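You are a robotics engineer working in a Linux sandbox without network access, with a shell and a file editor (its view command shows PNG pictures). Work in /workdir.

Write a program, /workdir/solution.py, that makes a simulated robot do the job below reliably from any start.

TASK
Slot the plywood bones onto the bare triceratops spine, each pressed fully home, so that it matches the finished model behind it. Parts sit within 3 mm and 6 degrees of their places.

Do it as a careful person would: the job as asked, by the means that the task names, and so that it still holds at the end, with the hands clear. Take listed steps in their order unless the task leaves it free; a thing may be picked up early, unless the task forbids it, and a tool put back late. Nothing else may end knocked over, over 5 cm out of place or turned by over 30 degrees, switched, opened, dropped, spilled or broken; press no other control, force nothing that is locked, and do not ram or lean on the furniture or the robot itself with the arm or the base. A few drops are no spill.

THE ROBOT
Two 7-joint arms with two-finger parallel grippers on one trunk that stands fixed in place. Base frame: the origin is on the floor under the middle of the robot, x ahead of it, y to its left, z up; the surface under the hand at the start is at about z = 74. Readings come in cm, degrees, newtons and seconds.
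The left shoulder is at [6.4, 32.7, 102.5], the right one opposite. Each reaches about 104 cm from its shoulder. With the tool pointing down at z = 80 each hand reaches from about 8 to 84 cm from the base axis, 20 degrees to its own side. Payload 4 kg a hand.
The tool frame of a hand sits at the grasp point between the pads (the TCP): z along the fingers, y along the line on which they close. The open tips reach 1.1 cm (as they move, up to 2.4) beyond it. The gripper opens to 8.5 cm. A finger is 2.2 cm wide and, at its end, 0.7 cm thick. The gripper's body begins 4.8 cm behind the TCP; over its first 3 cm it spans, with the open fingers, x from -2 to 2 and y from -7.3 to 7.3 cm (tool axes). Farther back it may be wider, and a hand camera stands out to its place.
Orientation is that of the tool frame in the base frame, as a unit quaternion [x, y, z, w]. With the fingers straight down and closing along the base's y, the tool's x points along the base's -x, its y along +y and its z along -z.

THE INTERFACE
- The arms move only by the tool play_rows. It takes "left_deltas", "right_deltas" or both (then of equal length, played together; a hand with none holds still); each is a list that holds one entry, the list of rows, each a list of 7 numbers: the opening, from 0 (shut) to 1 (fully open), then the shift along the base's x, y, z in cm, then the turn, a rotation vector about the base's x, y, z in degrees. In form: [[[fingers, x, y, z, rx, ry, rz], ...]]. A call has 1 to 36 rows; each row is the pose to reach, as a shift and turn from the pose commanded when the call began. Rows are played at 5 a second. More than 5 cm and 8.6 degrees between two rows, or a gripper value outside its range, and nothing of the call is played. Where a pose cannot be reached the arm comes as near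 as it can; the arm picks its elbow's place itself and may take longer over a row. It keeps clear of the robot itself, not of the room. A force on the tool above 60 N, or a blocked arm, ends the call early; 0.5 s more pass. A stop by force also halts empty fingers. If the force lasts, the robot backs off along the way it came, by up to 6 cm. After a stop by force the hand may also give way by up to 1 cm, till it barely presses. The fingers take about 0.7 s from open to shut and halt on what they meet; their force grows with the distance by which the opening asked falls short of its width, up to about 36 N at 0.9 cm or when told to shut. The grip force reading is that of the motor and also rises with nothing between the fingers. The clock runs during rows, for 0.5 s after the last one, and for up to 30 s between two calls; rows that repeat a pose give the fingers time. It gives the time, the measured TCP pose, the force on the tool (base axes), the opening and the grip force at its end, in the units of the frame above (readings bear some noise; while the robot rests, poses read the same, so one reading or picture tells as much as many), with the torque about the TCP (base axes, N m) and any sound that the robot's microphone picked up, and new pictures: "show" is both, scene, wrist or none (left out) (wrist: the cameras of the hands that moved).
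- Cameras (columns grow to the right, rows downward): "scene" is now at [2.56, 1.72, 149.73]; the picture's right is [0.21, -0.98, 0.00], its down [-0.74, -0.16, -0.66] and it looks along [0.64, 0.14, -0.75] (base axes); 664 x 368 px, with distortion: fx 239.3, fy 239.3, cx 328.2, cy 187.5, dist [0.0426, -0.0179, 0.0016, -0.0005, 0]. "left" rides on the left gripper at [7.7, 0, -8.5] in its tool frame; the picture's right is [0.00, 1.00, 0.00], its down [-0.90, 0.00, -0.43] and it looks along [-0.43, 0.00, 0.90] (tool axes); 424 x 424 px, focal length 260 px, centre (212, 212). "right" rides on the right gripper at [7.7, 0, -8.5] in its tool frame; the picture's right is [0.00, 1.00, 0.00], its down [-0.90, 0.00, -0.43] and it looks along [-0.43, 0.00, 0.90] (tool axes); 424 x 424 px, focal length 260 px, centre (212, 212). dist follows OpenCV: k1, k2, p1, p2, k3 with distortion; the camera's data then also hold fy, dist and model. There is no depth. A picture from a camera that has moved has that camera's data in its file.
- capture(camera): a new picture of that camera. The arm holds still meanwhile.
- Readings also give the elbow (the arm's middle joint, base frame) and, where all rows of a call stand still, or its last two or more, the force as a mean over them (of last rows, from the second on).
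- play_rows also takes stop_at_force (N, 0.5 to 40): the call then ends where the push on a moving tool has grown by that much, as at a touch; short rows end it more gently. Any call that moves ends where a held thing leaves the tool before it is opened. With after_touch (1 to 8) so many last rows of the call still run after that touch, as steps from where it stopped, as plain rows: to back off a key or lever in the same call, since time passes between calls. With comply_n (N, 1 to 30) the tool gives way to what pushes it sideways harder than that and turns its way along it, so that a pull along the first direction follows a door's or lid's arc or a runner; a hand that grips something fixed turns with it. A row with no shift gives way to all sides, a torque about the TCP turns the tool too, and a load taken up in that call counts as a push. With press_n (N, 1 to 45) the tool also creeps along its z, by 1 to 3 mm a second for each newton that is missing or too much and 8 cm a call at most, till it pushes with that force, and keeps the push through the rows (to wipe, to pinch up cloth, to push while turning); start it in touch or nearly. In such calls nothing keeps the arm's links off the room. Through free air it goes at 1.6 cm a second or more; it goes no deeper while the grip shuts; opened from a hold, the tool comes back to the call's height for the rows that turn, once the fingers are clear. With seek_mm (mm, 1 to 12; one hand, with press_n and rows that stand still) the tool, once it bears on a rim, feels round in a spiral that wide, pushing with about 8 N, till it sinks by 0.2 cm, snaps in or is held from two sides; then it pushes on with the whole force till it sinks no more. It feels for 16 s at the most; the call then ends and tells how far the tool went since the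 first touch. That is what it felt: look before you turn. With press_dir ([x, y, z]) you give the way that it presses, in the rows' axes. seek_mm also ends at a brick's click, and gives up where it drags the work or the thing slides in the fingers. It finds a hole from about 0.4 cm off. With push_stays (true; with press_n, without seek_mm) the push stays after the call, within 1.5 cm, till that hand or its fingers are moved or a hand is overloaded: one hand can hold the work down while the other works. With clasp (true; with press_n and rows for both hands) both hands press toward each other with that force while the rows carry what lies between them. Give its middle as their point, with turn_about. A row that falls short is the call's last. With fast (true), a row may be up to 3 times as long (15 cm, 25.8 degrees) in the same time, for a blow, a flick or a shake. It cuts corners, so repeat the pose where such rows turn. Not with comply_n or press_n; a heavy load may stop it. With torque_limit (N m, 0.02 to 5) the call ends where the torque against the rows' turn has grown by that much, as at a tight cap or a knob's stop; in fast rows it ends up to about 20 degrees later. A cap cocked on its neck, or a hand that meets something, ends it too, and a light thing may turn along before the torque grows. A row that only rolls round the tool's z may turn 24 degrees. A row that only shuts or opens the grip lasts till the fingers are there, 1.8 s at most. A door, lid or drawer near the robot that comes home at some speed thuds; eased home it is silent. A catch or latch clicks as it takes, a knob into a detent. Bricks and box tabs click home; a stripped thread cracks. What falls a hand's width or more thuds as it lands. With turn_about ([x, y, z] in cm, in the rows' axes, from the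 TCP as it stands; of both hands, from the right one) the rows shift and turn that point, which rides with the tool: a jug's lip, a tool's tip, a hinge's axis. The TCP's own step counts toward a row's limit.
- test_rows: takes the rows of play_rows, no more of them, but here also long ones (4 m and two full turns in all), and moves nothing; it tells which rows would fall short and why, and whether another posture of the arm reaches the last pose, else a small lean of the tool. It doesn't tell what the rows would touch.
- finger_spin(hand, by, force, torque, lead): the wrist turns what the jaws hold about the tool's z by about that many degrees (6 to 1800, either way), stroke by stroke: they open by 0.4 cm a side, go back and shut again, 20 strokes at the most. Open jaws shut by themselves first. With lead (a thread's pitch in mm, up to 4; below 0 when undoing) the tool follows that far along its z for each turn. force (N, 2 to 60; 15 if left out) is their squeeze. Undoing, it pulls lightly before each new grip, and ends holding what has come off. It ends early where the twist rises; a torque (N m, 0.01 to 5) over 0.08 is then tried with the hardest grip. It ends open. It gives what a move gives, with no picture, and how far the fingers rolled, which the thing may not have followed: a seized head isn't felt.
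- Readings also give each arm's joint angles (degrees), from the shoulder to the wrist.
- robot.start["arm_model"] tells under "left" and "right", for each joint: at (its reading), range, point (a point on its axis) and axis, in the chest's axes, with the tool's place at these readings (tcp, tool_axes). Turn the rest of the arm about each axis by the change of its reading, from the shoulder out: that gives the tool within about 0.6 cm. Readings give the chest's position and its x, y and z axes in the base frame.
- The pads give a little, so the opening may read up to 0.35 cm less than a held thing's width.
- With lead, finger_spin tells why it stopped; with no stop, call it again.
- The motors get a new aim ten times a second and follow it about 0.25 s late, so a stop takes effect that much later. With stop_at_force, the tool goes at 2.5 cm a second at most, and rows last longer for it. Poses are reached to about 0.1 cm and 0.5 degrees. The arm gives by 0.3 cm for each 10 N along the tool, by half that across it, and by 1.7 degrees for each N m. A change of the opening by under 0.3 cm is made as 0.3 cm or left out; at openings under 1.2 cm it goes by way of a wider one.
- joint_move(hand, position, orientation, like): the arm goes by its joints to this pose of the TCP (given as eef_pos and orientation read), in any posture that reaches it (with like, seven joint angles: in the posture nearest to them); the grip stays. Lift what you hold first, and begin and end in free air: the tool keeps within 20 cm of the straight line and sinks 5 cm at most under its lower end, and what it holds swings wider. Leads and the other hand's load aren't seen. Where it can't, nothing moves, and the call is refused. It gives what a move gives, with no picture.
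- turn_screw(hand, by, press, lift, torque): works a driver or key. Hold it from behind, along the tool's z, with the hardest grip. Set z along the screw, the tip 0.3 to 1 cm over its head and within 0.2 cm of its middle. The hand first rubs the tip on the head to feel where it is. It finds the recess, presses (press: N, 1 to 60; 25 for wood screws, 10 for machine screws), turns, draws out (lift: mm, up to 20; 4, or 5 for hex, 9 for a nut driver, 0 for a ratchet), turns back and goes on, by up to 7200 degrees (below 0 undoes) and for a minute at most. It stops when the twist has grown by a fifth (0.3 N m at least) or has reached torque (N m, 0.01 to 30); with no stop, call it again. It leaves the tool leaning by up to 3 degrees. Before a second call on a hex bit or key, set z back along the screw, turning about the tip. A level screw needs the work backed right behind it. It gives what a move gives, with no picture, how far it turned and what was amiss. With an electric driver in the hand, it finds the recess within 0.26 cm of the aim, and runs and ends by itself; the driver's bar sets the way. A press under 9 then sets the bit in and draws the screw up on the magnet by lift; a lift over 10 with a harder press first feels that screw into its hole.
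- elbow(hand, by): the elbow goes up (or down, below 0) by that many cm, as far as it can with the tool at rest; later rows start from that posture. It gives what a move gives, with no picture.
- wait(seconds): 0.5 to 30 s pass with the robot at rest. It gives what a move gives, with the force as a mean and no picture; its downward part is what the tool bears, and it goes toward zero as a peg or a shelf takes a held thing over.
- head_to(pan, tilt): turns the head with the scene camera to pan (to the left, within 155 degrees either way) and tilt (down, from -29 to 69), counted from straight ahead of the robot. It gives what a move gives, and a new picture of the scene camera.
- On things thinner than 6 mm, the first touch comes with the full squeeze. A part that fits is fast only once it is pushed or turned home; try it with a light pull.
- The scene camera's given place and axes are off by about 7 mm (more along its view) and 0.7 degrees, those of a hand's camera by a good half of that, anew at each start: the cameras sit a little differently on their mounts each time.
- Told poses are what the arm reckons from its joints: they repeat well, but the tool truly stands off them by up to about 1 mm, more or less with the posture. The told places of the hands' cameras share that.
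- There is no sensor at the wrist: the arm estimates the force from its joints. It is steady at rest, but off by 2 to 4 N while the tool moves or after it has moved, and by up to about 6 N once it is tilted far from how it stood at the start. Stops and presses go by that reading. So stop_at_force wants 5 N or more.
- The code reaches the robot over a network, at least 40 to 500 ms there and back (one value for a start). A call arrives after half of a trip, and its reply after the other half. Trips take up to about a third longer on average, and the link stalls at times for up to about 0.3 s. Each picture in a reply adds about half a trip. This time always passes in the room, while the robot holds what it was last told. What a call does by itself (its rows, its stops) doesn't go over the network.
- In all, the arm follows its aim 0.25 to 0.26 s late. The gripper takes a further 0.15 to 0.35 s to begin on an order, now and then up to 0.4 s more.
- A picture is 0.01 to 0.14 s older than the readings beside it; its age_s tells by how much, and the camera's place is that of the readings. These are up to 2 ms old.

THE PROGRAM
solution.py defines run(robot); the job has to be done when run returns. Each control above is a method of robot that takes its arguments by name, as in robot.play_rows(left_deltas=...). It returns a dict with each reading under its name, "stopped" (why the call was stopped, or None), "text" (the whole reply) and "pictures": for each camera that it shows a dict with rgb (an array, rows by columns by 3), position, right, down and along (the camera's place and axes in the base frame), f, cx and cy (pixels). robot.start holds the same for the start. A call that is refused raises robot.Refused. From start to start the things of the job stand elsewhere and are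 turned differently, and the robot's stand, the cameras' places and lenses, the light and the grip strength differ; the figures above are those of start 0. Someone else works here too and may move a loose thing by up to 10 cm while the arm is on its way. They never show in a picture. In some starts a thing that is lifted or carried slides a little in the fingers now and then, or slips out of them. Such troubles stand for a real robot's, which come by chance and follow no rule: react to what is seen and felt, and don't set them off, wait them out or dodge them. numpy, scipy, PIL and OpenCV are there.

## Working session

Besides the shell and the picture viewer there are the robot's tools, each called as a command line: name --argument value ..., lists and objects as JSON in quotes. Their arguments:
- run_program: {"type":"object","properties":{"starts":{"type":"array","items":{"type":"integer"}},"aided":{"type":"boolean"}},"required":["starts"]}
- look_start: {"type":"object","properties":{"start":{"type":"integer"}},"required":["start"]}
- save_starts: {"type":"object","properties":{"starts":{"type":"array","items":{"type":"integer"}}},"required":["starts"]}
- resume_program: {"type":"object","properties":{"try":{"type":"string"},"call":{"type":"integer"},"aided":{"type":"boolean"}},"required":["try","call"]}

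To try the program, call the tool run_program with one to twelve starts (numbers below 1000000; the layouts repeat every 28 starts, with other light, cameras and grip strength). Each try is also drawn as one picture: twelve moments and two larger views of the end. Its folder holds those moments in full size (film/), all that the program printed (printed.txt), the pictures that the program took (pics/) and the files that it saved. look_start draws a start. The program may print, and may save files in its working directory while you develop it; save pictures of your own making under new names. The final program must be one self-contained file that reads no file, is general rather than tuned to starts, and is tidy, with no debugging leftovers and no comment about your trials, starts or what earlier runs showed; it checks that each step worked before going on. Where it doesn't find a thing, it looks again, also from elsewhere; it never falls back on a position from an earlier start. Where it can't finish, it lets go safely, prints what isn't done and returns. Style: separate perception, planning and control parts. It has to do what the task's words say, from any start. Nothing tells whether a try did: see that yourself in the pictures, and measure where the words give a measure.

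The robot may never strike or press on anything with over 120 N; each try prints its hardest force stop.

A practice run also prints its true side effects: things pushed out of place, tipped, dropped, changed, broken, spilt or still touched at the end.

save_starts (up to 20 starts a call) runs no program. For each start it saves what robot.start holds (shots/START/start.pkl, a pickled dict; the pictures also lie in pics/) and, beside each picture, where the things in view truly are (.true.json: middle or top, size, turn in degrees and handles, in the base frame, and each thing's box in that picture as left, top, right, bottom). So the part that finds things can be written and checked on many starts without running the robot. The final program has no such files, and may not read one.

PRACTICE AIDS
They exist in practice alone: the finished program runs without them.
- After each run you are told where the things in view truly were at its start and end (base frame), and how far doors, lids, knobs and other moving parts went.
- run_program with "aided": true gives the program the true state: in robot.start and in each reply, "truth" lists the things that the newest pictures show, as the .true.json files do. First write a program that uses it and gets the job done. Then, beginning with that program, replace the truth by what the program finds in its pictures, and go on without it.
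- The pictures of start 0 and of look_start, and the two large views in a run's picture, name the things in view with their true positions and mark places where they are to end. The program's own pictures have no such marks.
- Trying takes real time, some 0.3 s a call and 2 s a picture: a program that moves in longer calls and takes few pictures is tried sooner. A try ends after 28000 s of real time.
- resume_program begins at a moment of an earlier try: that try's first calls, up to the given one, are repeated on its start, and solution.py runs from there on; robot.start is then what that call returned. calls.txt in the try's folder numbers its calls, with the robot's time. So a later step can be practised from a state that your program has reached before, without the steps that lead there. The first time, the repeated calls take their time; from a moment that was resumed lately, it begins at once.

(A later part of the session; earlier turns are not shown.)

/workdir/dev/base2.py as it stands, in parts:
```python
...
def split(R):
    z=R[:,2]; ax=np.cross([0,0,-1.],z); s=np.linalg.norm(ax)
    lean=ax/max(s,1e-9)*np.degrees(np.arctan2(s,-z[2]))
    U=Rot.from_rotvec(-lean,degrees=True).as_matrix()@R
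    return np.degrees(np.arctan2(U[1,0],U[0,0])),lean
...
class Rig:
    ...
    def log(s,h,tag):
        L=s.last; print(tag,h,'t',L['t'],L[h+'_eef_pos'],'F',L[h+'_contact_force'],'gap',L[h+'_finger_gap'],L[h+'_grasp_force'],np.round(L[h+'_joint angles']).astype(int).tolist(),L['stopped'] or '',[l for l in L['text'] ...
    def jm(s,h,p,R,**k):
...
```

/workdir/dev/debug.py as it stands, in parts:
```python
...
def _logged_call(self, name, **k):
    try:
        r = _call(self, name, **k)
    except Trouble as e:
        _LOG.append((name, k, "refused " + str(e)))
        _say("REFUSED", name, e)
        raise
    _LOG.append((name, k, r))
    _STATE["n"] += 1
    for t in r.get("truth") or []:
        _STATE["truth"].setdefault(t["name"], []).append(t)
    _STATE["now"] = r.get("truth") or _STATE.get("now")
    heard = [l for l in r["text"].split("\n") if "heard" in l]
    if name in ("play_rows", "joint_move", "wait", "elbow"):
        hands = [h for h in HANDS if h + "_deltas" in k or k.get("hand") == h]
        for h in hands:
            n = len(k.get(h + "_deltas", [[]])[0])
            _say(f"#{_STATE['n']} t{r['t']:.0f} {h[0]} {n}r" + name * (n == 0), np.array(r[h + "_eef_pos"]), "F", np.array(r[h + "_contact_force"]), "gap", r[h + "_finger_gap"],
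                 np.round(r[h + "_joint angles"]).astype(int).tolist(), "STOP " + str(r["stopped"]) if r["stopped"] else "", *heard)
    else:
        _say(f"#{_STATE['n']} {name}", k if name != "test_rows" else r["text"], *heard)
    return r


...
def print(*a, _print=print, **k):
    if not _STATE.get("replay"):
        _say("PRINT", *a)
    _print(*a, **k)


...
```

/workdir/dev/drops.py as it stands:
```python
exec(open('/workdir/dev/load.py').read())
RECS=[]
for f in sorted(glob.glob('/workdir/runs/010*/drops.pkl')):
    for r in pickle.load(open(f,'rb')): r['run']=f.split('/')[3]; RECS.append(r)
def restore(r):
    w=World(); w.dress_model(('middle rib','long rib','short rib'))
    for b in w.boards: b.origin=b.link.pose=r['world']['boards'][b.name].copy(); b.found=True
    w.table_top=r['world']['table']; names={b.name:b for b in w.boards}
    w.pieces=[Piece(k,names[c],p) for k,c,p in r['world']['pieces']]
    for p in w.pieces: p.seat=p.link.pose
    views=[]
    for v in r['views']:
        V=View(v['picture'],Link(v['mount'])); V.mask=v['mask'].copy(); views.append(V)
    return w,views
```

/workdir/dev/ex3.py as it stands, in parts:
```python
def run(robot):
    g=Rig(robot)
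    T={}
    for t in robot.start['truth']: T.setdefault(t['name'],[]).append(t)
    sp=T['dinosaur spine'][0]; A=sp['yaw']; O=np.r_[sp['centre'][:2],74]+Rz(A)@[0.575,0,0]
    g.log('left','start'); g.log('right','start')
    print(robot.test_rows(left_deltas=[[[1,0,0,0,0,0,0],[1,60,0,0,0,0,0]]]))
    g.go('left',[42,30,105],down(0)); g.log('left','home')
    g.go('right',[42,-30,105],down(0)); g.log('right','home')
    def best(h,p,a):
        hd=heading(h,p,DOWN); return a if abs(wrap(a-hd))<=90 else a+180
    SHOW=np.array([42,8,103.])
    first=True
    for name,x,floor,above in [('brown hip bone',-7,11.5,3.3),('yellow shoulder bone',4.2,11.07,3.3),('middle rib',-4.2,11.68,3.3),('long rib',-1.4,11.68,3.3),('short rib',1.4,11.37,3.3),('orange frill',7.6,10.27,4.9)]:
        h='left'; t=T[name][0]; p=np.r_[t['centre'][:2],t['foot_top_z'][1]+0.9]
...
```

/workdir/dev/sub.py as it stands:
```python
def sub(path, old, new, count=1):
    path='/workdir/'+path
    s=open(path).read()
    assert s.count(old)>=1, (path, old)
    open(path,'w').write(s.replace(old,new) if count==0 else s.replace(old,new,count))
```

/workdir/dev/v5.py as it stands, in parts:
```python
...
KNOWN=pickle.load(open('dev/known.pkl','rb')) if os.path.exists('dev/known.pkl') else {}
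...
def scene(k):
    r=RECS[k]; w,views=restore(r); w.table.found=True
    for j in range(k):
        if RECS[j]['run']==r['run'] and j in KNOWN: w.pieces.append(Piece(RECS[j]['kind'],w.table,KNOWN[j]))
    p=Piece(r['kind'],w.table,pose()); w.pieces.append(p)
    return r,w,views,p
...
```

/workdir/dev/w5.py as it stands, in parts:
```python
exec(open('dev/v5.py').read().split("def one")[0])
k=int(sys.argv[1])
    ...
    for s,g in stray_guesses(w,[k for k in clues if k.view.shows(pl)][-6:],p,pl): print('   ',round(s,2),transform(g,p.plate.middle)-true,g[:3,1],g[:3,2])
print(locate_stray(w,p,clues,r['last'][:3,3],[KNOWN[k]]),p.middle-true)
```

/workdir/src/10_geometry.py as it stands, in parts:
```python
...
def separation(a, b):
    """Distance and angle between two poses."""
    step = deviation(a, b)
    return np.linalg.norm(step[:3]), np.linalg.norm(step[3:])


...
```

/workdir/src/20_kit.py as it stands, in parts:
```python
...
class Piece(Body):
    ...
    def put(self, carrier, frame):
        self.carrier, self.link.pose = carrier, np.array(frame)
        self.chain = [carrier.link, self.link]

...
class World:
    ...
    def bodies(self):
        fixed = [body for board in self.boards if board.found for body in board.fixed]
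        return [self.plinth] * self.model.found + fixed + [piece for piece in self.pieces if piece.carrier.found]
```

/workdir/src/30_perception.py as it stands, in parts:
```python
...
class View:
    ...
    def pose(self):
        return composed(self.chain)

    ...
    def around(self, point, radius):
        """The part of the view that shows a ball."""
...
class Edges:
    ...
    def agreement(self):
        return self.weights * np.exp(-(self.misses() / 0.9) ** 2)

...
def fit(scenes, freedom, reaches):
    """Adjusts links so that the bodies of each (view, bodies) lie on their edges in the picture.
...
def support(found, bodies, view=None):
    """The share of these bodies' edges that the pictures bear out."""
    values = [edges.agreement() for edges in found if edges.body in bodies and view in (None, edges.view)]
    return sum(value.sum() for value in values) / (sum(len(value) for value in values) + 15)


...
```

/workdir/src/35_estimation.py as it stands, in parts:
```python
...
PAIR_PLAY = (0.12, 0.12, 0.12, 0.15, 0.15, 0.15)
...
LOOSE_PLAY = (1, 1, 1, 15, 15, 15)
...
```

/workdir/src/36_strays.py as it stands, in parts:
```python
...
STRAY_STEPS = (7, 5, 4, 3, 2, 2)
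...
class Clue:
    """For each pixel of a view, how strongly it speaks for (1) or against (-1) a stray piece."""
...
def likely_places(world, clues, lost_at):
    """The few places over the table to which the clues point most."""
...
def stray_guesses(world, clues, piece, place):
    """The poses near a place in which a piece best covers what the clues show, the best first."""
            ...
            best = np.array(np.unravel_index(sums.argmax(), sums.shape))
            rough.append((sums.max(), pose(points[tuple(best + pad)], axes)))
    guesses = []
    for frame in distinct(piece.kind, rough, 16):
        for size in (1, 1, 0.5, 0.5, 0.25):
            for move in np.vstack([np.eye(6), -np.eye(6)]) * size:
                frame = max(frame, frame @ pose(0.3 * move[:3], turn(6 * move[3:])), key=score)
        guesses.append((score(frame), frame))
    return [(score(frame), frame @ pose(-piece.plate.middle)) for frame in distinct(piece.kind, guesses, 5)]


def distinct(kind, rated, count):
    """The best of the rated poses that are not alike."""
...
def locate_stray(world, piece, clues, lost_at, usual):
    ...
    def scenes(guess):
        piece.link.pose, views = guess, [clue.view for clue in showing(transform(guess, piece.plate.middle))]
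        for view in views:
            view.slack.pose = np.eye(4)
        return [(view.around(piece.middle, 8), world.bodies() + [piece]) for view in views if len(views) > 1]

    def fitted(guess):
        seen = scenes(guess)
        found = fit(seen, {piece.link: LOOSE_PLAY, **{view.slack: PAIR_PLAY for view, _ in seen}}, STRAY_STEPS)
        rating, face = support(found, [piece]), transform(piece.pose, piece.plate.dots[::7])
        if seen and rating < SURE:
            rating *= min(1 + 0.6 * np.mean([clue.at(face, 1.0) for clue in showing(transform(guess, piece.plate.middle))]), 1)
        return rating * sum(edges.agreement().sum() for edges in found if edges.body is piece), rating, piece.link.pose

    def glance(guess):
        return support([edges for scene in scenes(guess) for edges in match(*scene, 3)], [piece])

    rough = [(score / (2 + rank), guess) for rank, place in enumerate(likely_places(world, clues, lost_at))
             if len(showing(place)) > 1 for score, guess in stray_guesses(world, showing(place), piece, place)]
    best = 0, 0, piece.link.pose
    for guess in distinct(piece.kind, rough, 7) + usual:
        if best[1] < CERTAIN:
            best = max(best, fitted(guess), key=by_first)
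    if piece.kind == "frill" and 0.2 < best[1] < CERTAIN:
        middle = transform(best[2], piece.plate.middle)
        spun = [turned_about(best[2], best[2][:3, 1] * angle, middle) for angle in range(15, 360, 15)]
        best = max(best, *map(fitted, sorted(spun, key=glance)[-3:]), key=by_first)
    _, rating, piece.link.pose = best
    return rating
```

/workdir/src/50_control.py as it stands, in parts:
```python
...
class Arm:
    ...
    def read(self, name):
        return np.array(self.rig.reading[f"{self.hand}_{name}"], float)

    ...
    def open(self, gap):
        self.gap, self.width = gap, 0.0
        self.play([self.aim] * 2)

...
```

View /workdir/v/o.png

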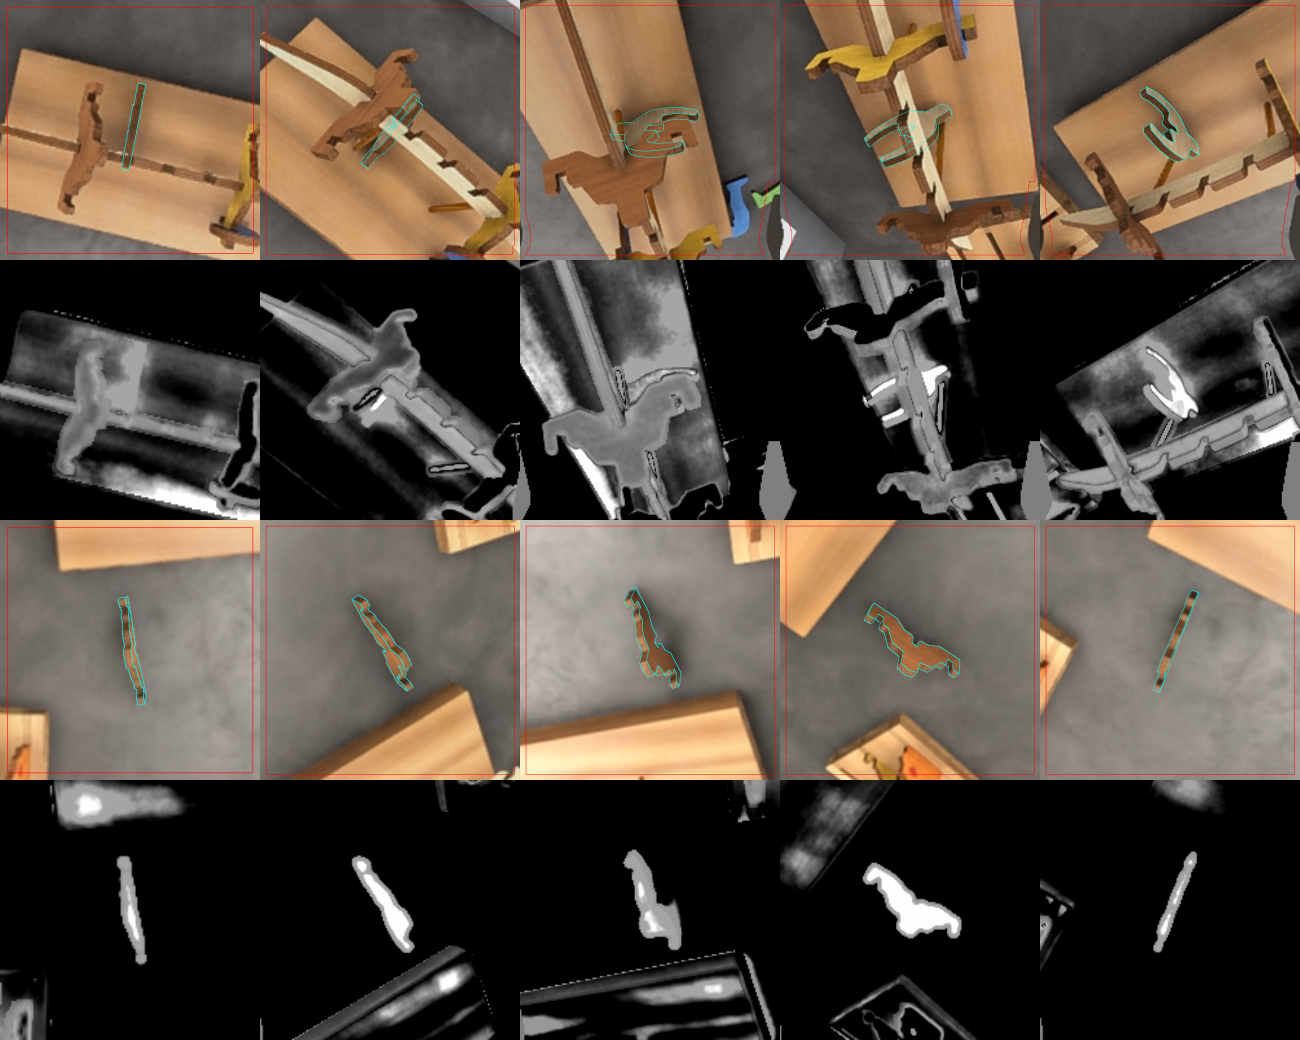

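```bash
cd /workdir && export OMP_NUM_THREADS=1 OPENBLAS_NUM_THREADS=1 && sed -n 140,290p src/30_perception.py; cat > dev/w6.py <<'E'
exec(open('dev/v5.py').read().split("def one")[0])
k=int(sys.argv[1])
r,w,views,p=scene(k); p.put(w.nowhere,KNOWN.get(k,pose())); true=np.array(r['true']['centre'])
clues=[Clue(w,v,p) for v in views]
pl=next(likely_places(w,clues,r['last'][:3,3]))
for s,g in stray_guesses(w,clues,p,pl):
    p.link.pose=g; out=[]
    for it in range(3):
        for v in views: v.slack.pose=np.eye(4)
        seen=[(v.around(p.middle,8),w.bodies()+[p]) for v in views]
        f=fit(seen,{p.link:LOOSE_PLAY,**{v.slack:PAIR_PLAY for v,_ in seen}},STRAY_STEPS)
        out.append((round(support(f,[p]),2),np.round(separation(p.pose,KNOWN[k]),1)))
    print(round(s,2),out)
E
python3 dev/w6.py 17
```

```text
def paint(view, bodies, labels, span):
    """The rendered faces in the colours that the picture has there.

    While the poses are rough, narrow faces take their colour from the boards' tops instead.
    """
    height, width = view.mask.shape
    painted = np.zeros_like(view.rgb)
    tops = [FACES * index + 1 + TOP_FACE for index, body in enumerate(bodies) if body.plate.colour == "wood"]
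    on_top = np.isin(labels[1::FINE, 1::FINE], tops) & (view.mask > 0)
    wood = np.median(view.rgb[on_top], 0) if on_top.sum() > 50 else np.array([200.0, 150.0, 90.0])
    for label in np.flatnonzero(np.bincount(labels[::FINE, ::FINE].ravel())):
        area = cv2.compare(labels, int(label), cv2.CMP_EQ)
        x, y, w, h = cv2.boundingRect(area)
        x0, y0 = max(x // FINE - 3, 0), max(y // FINE - 3, 0)
        x1, y1 = min((x + w) // FINE + 4, width), min((y + h) // FINE + 4, height)
        cover = cv2.resize(area[y0 * FINE:y1 * FINE, x0 * FINE:x1 * FINE], (x1 - x0, y1 - y0),
                           interpolation=cv2.INTER_AREA)
        cover = cv2.GaussianBlur(cover.astype(np.float32) / 255, (0, 0), 0.7)[..., None]
        window = np.s_[y0:y1, x0:x1]
        is_board = label and bodies[(label - 1) // FACES].plate.colour == "wood"
        if span > 20 and is_board and label not in tops:
            colour = wood * 0.75
        elif span > 20 and not is_board and label % FACES:
            colour = wood * (0.6, 0.48, 0.45)
        else:
            weight = cover ** 8 * view.mask[window][..., None] + 1e-9
            weighted = view.rgb[window] * weight
            mean = weighted.sum((0, 1)) / weight.sum()
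            colour = (cv2.blur(weighted, (span, span)) + 0.02 * mean) / (cv2.blur(weight, (span, span)) + 0.02)[..., None]
        painted[window] += cover * colour
    return painted


class Edges:
    """Points on the edges of one body, and where one view shows each along its normal."""

    def __init__(self, view, body, points, normals, aims, weights):
        self.view, self.body, self.normals, self.aims, self.weights = view, body, normals, aims, weights
        self.points = transform(inverse(body.pose), points)

    def misses(self):
        return (self.view.project(transform(self.body.pose, self.points)) * self.normals).sum(1) - self.aims

    def agreement(self):
        return self.weights * np.exp(-(self.misses() / 0.9) ** 2)

    def gradients(self, columns):
        """How the misses change with the links that have a place among the columns."""
        points, camera = transform(self.body.pose, self.points), self.view.pose
        seen = transform(inverse(camera), points)
        slope = np.c_[self.normals, -(self.normals * seen[:, :2] / seen[:, 2:]).sum(1)] * self.view.focal / seen[:, 2:]
        slope = slope @ camera[:3, :3].T
        result = np.zeros((len(points), len(columns), 6))
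        for sign, chain in ((1, self.body.chain), (-1, self.view.chain)):
            for depth, link in enumerate(chain):
                if link in columns:
                    frame = composed(chain[:depth + 1])
                    twist = np.radians(np.cross(points - frame[:3, 3], slope))
                    result[:, columns[link]] += sign * np.c_[slope @ frame[:3, :3], twist @ frame[:3, :3]]
        return result.reshape(len(points), -1)


def match(view, bodies, reach):
    """Looks for each drawn edge in the picture, up to that many pixels to either side."""
    labels, nearness = render(view, bodies)
    drawn = paint(view, bodies, labels, 6 * reach + 1)
    coarse, square = labels[1::FINE, 1::FINE], np.ones((3, 3), np.uint8)
    gx, gy = (cv2.Sobel(drawn, cv2.CV_32F, *order) / 8 for order in ((1, 0), (0, 1)))
    xx, xy, yy = (gx * gx).sum(2), (gx * gy).sum(2), (gy * gy).sum(2)
    steepness = np.sqrt(xx + yy)
    ys, xs = np.nonzero((cv2.dilate(coarse, square) != cv2.erode(coarse, square)) & (view.mask > 0) & (steepness > 3))
    if len(xs) < 10:
        return []
    angle = 0.5 * np.arctan2(2 * xy[ys, xs], (xx - yy)[ys, xs])
    pixels, normals = np.c_[xs, ys], np.c_[np.cos(angle), np.sin(angle)]

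    def across(image, offsets):
        at = (pixels[:, None] + normals[:, None] * np.asarray(offsets)[:, None]).astype(np.float32)
        return cv2.remap(image, at[..., 0], at[..., 1], cv2.INTER_LINEAR, borderMode=cv2.BORDER_REPLICATE)

    before, at_edge, after = across(steepness, (-1, 0, 1)).T
    crest = (at_edge >= before) & (at_edge > after)
    if not crest.any():
        return []
    pixels, normals = pixels[crest], normals[crest]
    stride, half = max(0.5, reach / 6), 5
    steps = round(reach / stride)
    soft = [cv2.GaussianBlur(image, (0, 0), stride) if stride > 0.5 else image for image in (drawn, view.rgb)]
    wanted = across(soft[0], np.arange(-half, half + 1) * stride)
    wanted -= wanted.mean(1, keepdims=True)
    seen = across(soft[1], np.arange(-half - steps, half + steps + 1) * stride)
    seen = np.lib.stride_tricks.sliding_window_view(seen, 2 * half + 1, axis=1)
    seen = seen - seen.mean(-1, keepdims=True)
    wanted_power, seen_power = (wanted ** 2).sum((1, 2))[:, None] + 1, (seen ** 2).sum((2, 3)) + 1
    gain = np.clip(np.sqrt(seen_power / wanted_power), 0.6, 1.7)
    scores = 2 * np.einsum("nsck,nkc->ns", seen, wanted) / (seen_power / gain + wanted_power * gain)
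    rows, best = np.arange(len(scores)), scores.argmax(1)
    within = (best > 0) & (best < 2 * steps)
    best = best.clip(1, 2 * steps - 1)
    left, peak, right = (scores[rows, best + i] for i in (-1, 0, 1))
    shifts = stride * (best - steps + np.clip(0.5 * (right - left) / np.maximum(2 * peak - left - right, 1e-6), -0.5, 0.5))
    power = np.minimum(wanted_power[:, 0], seen_power[rows, best])
    weights = within * np.clip((peak - 0.7) / 0.25, 0, 1) * power / (power + 2000)

    around = np.array(list(itertools.product(range(-4, 5, 2), repeat=2)))
    fine = (pixels[:, None] * FINE + 1 + around).clip(0, np.array(labels.shape[::-1]) - 1)
    nearest = fine[rows, nearness[fine[..., 1], fine[..., 0]].argmax(1)]
    owners = (labels[nearest[:, 1], nearest[:, 0]].astype(int) - 1) // FACES
    depths = 1 / np.maximum(nearness[nearest[:, 1], nearest[:, 0]], 1e-3)
    points = transform(view.pose, np.c_[(pixels - view.centre) / view.focal, np.ones(len(rows))] * depths[:, None])
    aims = (pixels * normals).sum(1) + shifts
    return [Edges(view, body, *(values[owners == index] for values in (points, normals, aims, weights)))
            for index, body in enumerate(bodies) if (owners == index).any()]


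def fit(scenes, freedom, reaches):
    """Adjusts links so that the bodies of each (view, bodies) lie on their edges in the picture.

    freedom gives for each link how far it may be off: three shifts and three turns.
    """
    columns = {link: index for index, link in enumerate(freedom)}
    before = [link.pose.copy() for link in freedom]
    firmness = 1 / np.concatenate([np.maximum(spread, 1e-3) for spread in freedom.values()]) ** 2
    found = []
    for reach in reaches:
        found = [edges for view, bodies in scenes for edges in match(view, bodies, reach)]
        for _ in range(4):
            normal = np.diag(firmness)
            pull = np.concatenate([deviation(old, link.pose) for old, link in zip(before, freedom)]) * firmness
            for edges in found:
                misses, gradients = edges.misses(), edges.gradients(columns)
                weights = 0.1 * edges.weights / (1 + (misses / (0.25 * reach)) ** 2) ** 2
                normal += gradients.T @ (gradients * weights[:, None])
                pull += gradients.T @ (weights * misses)
            for link, step in zip(freedom, -np.linalg.solve(normal, pull).reshape(-1, 6)):
                link.pose = link.pose @ pose(step[:3], turn(step[3:]))
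    return found


def support(found, bodies, view=None):
    """The share of these bodies' edges that the pictures bear out."""
    values = [edges.agreement() for edges in found if edges.body in bodies and view in (None, edges.view)]
    return sum(value.sum() for value in values) / (sum(len(value) for value in values) + 15)


def colour_samples(bodies, frame):
    """Points that should show a certain colour, as (point in that frame, colour, weight)."""
    groups = {"wood": [], "surround": [], "ply": []}
    for body in bodies:
0.95 [(np.float64(0.09), array([ 5.3, 89.3])), (np.float64(0.11), array([ 5.3, 89.2])), (np.float64(0.1), array([ 5.3, 88.9]))]
0.92 [(np.float64(0.1), array([  4.2, 108.4])), (np.float64(0.1), array([  4.4, 112.4])), (np.float64(0.11), array([  4.5, 112.7]))]
0.86 [(np.float64(0.09), array([ 3.3, 51. ])), (np.float64(0.1), array([ 3.3, 50.1])), (np.float64(0.1), array([ 3.3, 50. ]))]
0.81 [(np.float64(0.68), array([0. , 0.2])), (np.float64(0.69), array([0. , 0.4])), (np.float64(0.68), array([0. , 0.4]))]
0.81 [(np.float64(0.07), array([  5. , 131.9])), (np.float64(0.07), array([  4.9, 133.3])), (np.float64(0.06), array([  4.8, 134.3]))]
```

```bash
cd /workdir && export OMP_NUM_THREADS=1 OPENBLAS_NUM_THREADS=1 && NS="(3,5)" python3 dev/v5.py 17; sed -i 's/\[KNOWN\[k\]\])/[])/' dev/w5.py; python3 dev/w5.py 17 | tail -1
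```

```text
17 middle rib    | 0.37 20.8   15  7s | 0.14  6.5 -122 14s
0.6820952789467499 [-0.08 -0.01 -0.1 ]
```

```bash
cd /workdir && export OMP_NUM_THREADS=1 OPENBLAS_NUM_THREADS=1 && python3 - <<'E'
exec(open('dev/sub.py').read())
sub('src/36_strays.py','''for frame in distinct(piece.kind, guesses, 5)]''','''for frame in distinct(piece.kind, guesses, 7)]''')
sub('src/36_strays.py','''distinct(piece.kind, rough, 7) + usual''','''distinct(piece.kind, rough, 10) + usual''')
sub('src/36_strays.py','''        for view in views:
            view.slack.pose = np.eye(4)
        return [(view.around''','''        return [(view.around''')
sub('src/36_strays.py','''        return rating * sum(edges.agreement().sum() for edges in found if edges.body is piece), rating, piece.link.pose
''','''        amount = sum(edges.agreement().sum() for edges in found if edges.body is piece)
        for view, _ in seen:
            view.slack.pose = np.eye(4)
        return rating * amount, rating, piece.link.pose
''')
import glob,pickle,numpy as np
for f in sorted(glob.glob('runs/0*/log.pkl')):
    try: st,log=pickle.load(open(f,'rb'))
    except Exception as e: continue
    out=[];g=[];prev=None
    for n,k,r in log:
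        if isinstance(r,dict) and n=='play_rows':
            h='left' if 'left_deltas' in k else 'right'
            if 'snap' in r['text']:
                out.append(f"{prev[h+'_contact_force'][2]:.0f}-{r[h+'_contact_force'][2]:.0f}"); g.append(r[h+'_grasp_force']); last=r
            prev=r
    print(f.split('/')[1],np.round(np.median(g)) if g else '',*out)
print([k for k in last if 'pict' not in k]); print(last['text'][-400:])
E
```

```text
008_start12 29.0 18-23 9-14 16-19 16-19 14-18
009_start0 
009_start14 39.0 16-22 20-25 12-18 21-26 10-15
009_start19 38.0 17-21
009_start24 35.0 17-22 7-14 3-9 15-20 19-25 10-16 5-11 20-26 9-15
010_start0 35.0 13-19 13-17 18-22 9-13
010_start1 43.0 8-12 11-17
010_start10 
010_start13 32.0 10-15 9-15 13-18 15-19
010_start16 34.0 16-22 7-13 16-23 17-24 9-15
010_start20 35.0 13-18 13-19 21-27 10-14 20-25
010_start22 40.0 20-27 14-20 8-15 10-17 21-27 12-19 13-20
010_start23 33.0 15-20 14-18 11-16 16-20 20-24
010_start27 29.0 14-19
010_start3 36.0 19-24 4-10 18-23 13-18
010_start6 37.0 16-22 9-15 6-12 17-23 15-21
010_start9 33.0 8-13 17-21 14-17 20-24
011_start30 41.0 14-18 21-26 14-17 14-20 23-30 17-23 12-18
011_start33 42.0 12-18 24-30 16-23 14-18 13-17 15-22 13-20 13-19 19-28 2-10
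011_start36 30.0 20-24 6-11 44-2 10-15 8-15 9-16 9-13 24-29 24-30
011_start38 34.0 21-24 16-22 30-34 8-14 15-20 11-17 10-14 20-25 23-28 20-25
011_start41 44.0 16-20 8-13 9-14 14-20 13-19 10-16 10-15 15-19 14-19
011_start44 36.0 10-15 22-27 11-16 18-23 10-17 12-19 9-16 15-20 17-23 16-23
['stopped', 'text', 't', 'left_eef_pos', 'left_orientation', 'left_contact_force', 'left_ft_torque', 'left_finger_gap', 'left_grasp_force', 'left_joint angles', 'left_elbow', 'right_eef_pos', 'right_orientation', 'right_contact_force', 'right_ft_torque', 'right_finger_gap', 'right_grasp_force', 'right_joint angles', 'right_elbow', "left joints allow a turn about the tool's z of", 'chest position', 'chest axes', 'head pan, tilt', 'heard', 'stops so far', 'truth']
.1, -0.03, -0.25]
right_finger_gap: 8.51
right_grasp_force: 0.0
right_joint angles: [1.3, 51.2, 12.9, 45.3, -37.2, 105.2, -39.5]
right_elbow: [38.9, -32.79, 128.69]
left joints allow a turn about the tool's z of: [130.0, -270.0]
chest position: [-0.04, 0.02, 102.48]
chest axes: [[1.0, 0.0, 0.0005], [0.0, 1.0, -0.0001], [-0.0005, 0.0001, 1.0]]
head pan, tilt: [0.0, 49.9]
heard: snap
stops so far: 1
```

```bash
cd /workdir && grep -n "> press\|> release\|heard: snap\|seated \[" runs/011_start36/trace.txt | cut -c1-170 | head -60; cat runs/011_start36/printed.txt | tail -5
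```

```text
142:  > press left 
155:> release  left hip bone
162:    seated [ 0.02  0.01  0.1  -0.01  0.02  0.  ]
204:  > press left 
207:    #72 t182 l 2r [51.18 -2.46 89.02] F [-3.3  3.5 24.4] gap 0.59 [30, 45, -15, 71, 12, 66, 23]  heard: snap
209:> release  left shoulder bone
216:    seated [-0.   -0.   -0.03 -0.04  0.06 -0.07]
259:  > press right 
261:    #94 t236 r 2r [64.81 -0.93 85.36] F [-2.4 -1.7 11.2] gap 0.59 [24, 61, -14, 43, 12, 77, -13]  heard: snap
263:> release  right hind leg
270:    seated [ 0.01 -0.01 -0.03 -0.06 -0.45  0.02]
312:  > press right 
321:    #122 t293 r 2r [62.29  5.53 85.32] F [-1.8  1.3  1.9] gap 0.59 [30, 62, -16, 40, 15, 78, -19] STOP stopped in row 2 (right hand): the arm was blocked; the command
323:> release  right hind leg
330:    seated [-0.01  0.   -0.04  0.01 -0.12 -0.02]
427:  > press right 
429:    #160 t408 r 2r [50.54 -6.43 84.93] F [-4.1 -3.7 15.4] gap 0.59 [17, 42, -23, 87, 18, 54, -25]  heard: snap
431:> release  right foreleg
438:    seated [-0.01  0.01 -0.07  0.08  0.14  0.04]
479:  > press right 
481:    #180 t454 r 2r [48.12  0.14 84.81] F [-3.4 -3.5 14.8] gap 0.59 [25, 44, -23, 84, 20, 56, -33]  heard: snap
483:> release  right foreleg
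490:    seated [ 0.02 -0.   -0.06  0.01 -0.1   0.06]
532:  > press left 
534:    #201 t504 l 2r [58.99  0.65 89.68] F [-4.7  0.6 16.1] gap 0.59 [26, 50, -13, 58, 10, 72, 32]  heard: snap
536:> release  left middle rib
543:    seated [-0.02 -0.01  0.05  0.03 -0.19  0.09]
672:  > press right 
674:    #256 t658 r 2r [56.45 -0.52 89.58] F [-0.6 -1.8 13.2] gap 0.59 [22, 48, -23, 64, 18, 71, 67]  heard: snap
676:> release  right long rib
683:    seated [ 0.    0.   -0.05 -0.02  0.11  0.01]
840:  > press left 
844:    #331 t873 l 2r [53.82 -1.49 89.41] F [-6.5  4.5 29.3] gap 0.59 [27, 47, -18, 67, 15, 68, 24]  heard: snap
846:> release  left short rib
853:    seated [-0.   -0.    0.04 -0.02  0.05 -0.  ]
895:  > press left 
902:    #356 t928 l 2r [48.03 -3.68 88.41] F [-5.9  4.8 30.3] gap 0.59 [30, 44, -21, 76, 16, 63, 17]  heard: snap
904:> release  left frill
911:    seated [ 0.    0.   -0.03 -0.02  0.01  0.05]
foreleg: the piece slipped out of the right hand
long rib: the piece slipped out of the left hand
short rib: the piece slipped out of the left hand
done 10 CPU 150 calls 362 t 942.5
```

```bash
cd /workdir && sed -n '125,163p;300,324p' runs/011_start36/trace.txt | cut -c1-260; grep -n "> press" -A12 runs/011_start38/trace.txt | grep "#" | cut -c1-130 | sed -n 8,20p
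```

```text
  > gauge  hip bone  
    fit [0.73] slack [ 0.15 -0.04 -0.06  0.01  0.04  0.05]
    spine [55.42 -0.75 74.01] -159.2 ERR [-0.28 -0.05] -0.2
    grip [-0.11 -0.04 -0.07  0.04 -0.03 -0.09] mounted
    piece off seat [-0.01  0.12  7.92  0.13 -0.1  -0.14]
    = True cpu 1.2
  #37 t116 l 11r [61.57  1.47 92.35] F [-0.8  0.8  1.1] gap 0.59 [24, 52, -14, 48, 11, 80, 34] 
> insert  left hip bone
  #38 capture {'camera': 'left'}
  #39 capture {'camera': 'right'}
  > gauge  hip bone  
    fit [0.72] slack [ 0.16 -0.03 -0.04  0.01  0.04  0.06]
    spine [55.45 -0.72 74.01] -159.3 ERR [-0.25 -0.02] -0.3
    grip [-0.11 -0.05 -0.06  0.04 -0.14 -0.15] mounted
    piece off seat [ 0.03 -0.04  2.77  0.13 -0.19 -0.2 ]
    = True cpu 1.1
  #40 t122 l 16r [61.63  1.54 89.66] F [-0.4  0.1  3.4] gap 0.59 [24, 53, -14, 51, 11, 77, 34] 
  > press left 
    DROP
    #41 t123 l 5r [61.62  1.53 89.14] F [-0.6  0.8  3.9] gap 1.68 [24, 54, -14, 51, 11, 76, 34] 
    #42 t125 l 3r [61.64  1.55 89.11] F [-1.1  1.7  2.5] gap 0.59 [24, 54, -14, 52, 11, 76, 34] 
    #43 t126 l 2r [61.64  1.55 89.1 ] F [-3.4  2.9  8.3] gap 0.59 [24, 54, -14, 52, 11, 76, 34] 
    #44 t127 l 2r [61.63  1.55 89.1 ] F [-3.3  4.2 14. ] gap 0.59 [24, 53, -14, 52, 11, 75, 34] 
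    #45 t128 l 2r [61.63  1.55 89.09] F [-5.2  5.5 20.8] gap 0.59 [24, 53, -14, 52, 11, 75, 34] 
    #46 t129 l 2r [61.63  1.55 89.09] F [-6.7  5.4 27.1] gap 0.59 [24, 54, -14, 52, 11, 75, 34] 
    #47 t130 l 2r [61.62  1.56 89.09] F [-6.6  5.2 33. ] gap 0.59 [24, 53, -14, 52, 11, 75, 34] 
    #48 t131 l 2r [61.61  1.56 89.09] F [-7.1  6.2 39.8] gap 0.59 [24, 53, -14, 53, 11, 74, 34] 
    #49 t132 l 2r [61.6   1.57 89.09] F [-6.9  5.7 45.7] gap 0.59 [24, 53, -14, 53, 11, 74, 34] 
    #50 t133 l 2r [61.62  1.58 89.09] F [-9.7  7.5 53.6] gap 0.59 [24, 53, -14, 53, 11, 74, 34] 
  #51 t136 l 13r [61.64  1.57 89.12] F [-1.5  0.   3.7] gap 0.59 [24, 53, -14, 53, 11, 75, 34] 
> release  left hip bone
  #52 t138 l 2r [61.68  1.58 89.14] F [-0.2  0.1  4.3] gap 1.49 [24, 53, -14, 53, 11, 74, 34] 
  > withdraw  left
    #53 t140 l 7r [61.62  1.59 93.92] F [-1.   0.8  0.6] gap 1.49 [24, 51, -14, 48, 11, 81, 34] 
  #54 capture {'camera': 'right'}
  > gauge_seated  hip bone 
    fit [0.65] slack [ 0.01  0.01 -0.01 -0.01  0.   -0.01]
    seated [ 0.02  0.01  0.1  -0.01  0.02  0.  ]
    = True cpu 0.6
    = True cpu 1.7
  #110 t277 r 21r [62.91  5.76 88.24] F [-1.  -0.2  0. ] gap 0.59 [30, 64, -16, 31, 15, 86, -18] 
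> insert  right hind leg
  #111 capture {'camera': 'right'}
  #112 capture {'camera': 'left'}
  > gauge  hind leg  
    fit [0.62] slack [-0.02  0.03  0.04 -0.01 -0.01 -0.07]
    spine [55.47 -0.9  73.98] -159.2 ERR [-0.23 -0.2 ] -0.2
    grip [ 0.14 -0.01  0.02 -0.   -0.43  0.01] mounted [-0.   0.1  0.1] [-0.1 -0.  -0.1]
    piece off seat [-0.73 -0.05  2.86  0.2  -0.24 -0.28]
    = True cpu 1.7
  #113 t284 r 18r [62.2   5.51 85.53] F [-0.9  0.2  1. ] gap 0.59 [30, 63, -16, 38, 15, 80, -19] 
  > press right 
    #114 t284 r 2r [62.23  5.52 85.44] F [-2.   0.9  6.1] gap 0.59 [30, 63, -16, 38, 15, 80, -19] 
    #115 t286 r 2r [62.25  5.52 85.41] F [-4.4 -1.6 12.7] gap 0.59 [30, 63, -16, 38, 15, 80, -19] 
    #116 t287 r 2r [62.26  5.5  85.38] F [-4.4 -2.3 17.3] gap 0.59 [30, 63, -16, 38, 15, 80, -19] 
    #117 t288 r 2r [62.26  5.5  85.31] F [-5.8 -2.5 23.5] gap 0.59 [30, 63, -16, 39, 15, 79, -19] 
    #118 t289 r 2r [62.27  5.5  85.31] F [-6.1 -3.4 28.7] gap 0.59 [30, 63, -16, 39, 15, 79, -19] 
    #119 t290 r 2r [62.27  5.5  85.3 ] F [-7.  -4.6 34.1] gap 0.59 [30, 62, -16, 40, 15, 78, -19] 
    #120 t291 r 2r [62.27  5.5  85.3 ] F [-9.  -5.5 40.2] gap 0.59 [30, 62, -16, 40, 15, 78, -19] 
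    #121 t292 r 2r [62.27  5.5  85.2 ] F [-9.3 -4.8 44.4] gap 0.59 [30, 62, -16, 41, 15, 77, -19] 
    #122 t293 r 2r [62.29  5.53 85.32] F [-1.8  1.3  1.9] gap 0.59 [30, 62, -16, 40, 15, 78, -19] STOP stopped in row 2 (right hand): the arm was blocked; the commanded pose is now the measured one heard: snap, snap
  #123 t294 r 1r [62.28  5.53 85.32] F [-1.9  1.1  1.7] gap 0.59 [30, 62, -16, 40, 15, 78, -19] 
> release  right hind leg
  #124 t295 r 2r [62.38  5.52 85.11] F [-0.3 -0.1 -4.3] gap 1.49 [30, 62, -16, 40, 15, 77, -19] 
212-  #69 capture {'camera': 'right'}
258-    #85 t241 l 2r [62.93 -5.32 89.31] F [-1.2  2.2  9.7] gap 0.59 [30, 57, -10, 44, 8, 75, 9] 
259-    #86 t242 l 2r [62.92 -5.32 89.3 ] F [-2.8  3.3 15.9] gap 0.59 [30, 57, -10, 44, 8, 74, 9] 
260-    #87 t243 l 2r [62.9  -5.28 89.19] F [-3.6  4.  21.6] gap 0.59 [30, 56, -10, 45, 8, 73, 9]  heard: snap
261-  #88 t244 l 6r [62.9  -5.28 89.19] F [0.3 1.6 4. ] gap 0.59 [30, 56, -10, 45, 8, 74, 9] 
263-  #89 t246 l 2r [62.9  -5.28 89.18] F [0.1 1.9 3.2] gap 1.48 [30, 56, -10, 45, 8, 74, 9] 
265-    #90 t248 l 7r [62.89 -5.32 94.01] F [-0.4  1.9  1. ] gap 1.48 [30, 55, -10, 39, 8, 81, 10] 
266-  #91 capture {'camera': 'right'}
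314-    #108 t300 r 2r [75.54  2.02 85.69] F [ 0.3 -1.1  7.4] gap 0.59 [24, 68, -4, 28, 0, 70, 19] 
315-    #109 t302 r 2r [75.53  1.98 85.57] F [-2.1 -1.7 11. ] gap 0.59 [24, 67, -5, 29, -1, 69, 19] 
316-    #110 t303 r 2r [75.52  1.98 85.55] F [-4.6 -3.6 17.1] gap 0.59 [24, 67, -5, 30, -1, 68, 19] 
317-    #111 t304 r 2r [75.51  1.98 85.55] F [-4.8 -4.2 20.6] gap 0.59 [24, 67, -5, 31, -1, 68, 19] 
318-    #112 t305 r 2r [75.5   1.97 85.54] F [-7.3 -5.6 25.8] gap 0.59 [24, 66, -5, 31, -1, 67, 19] 
```

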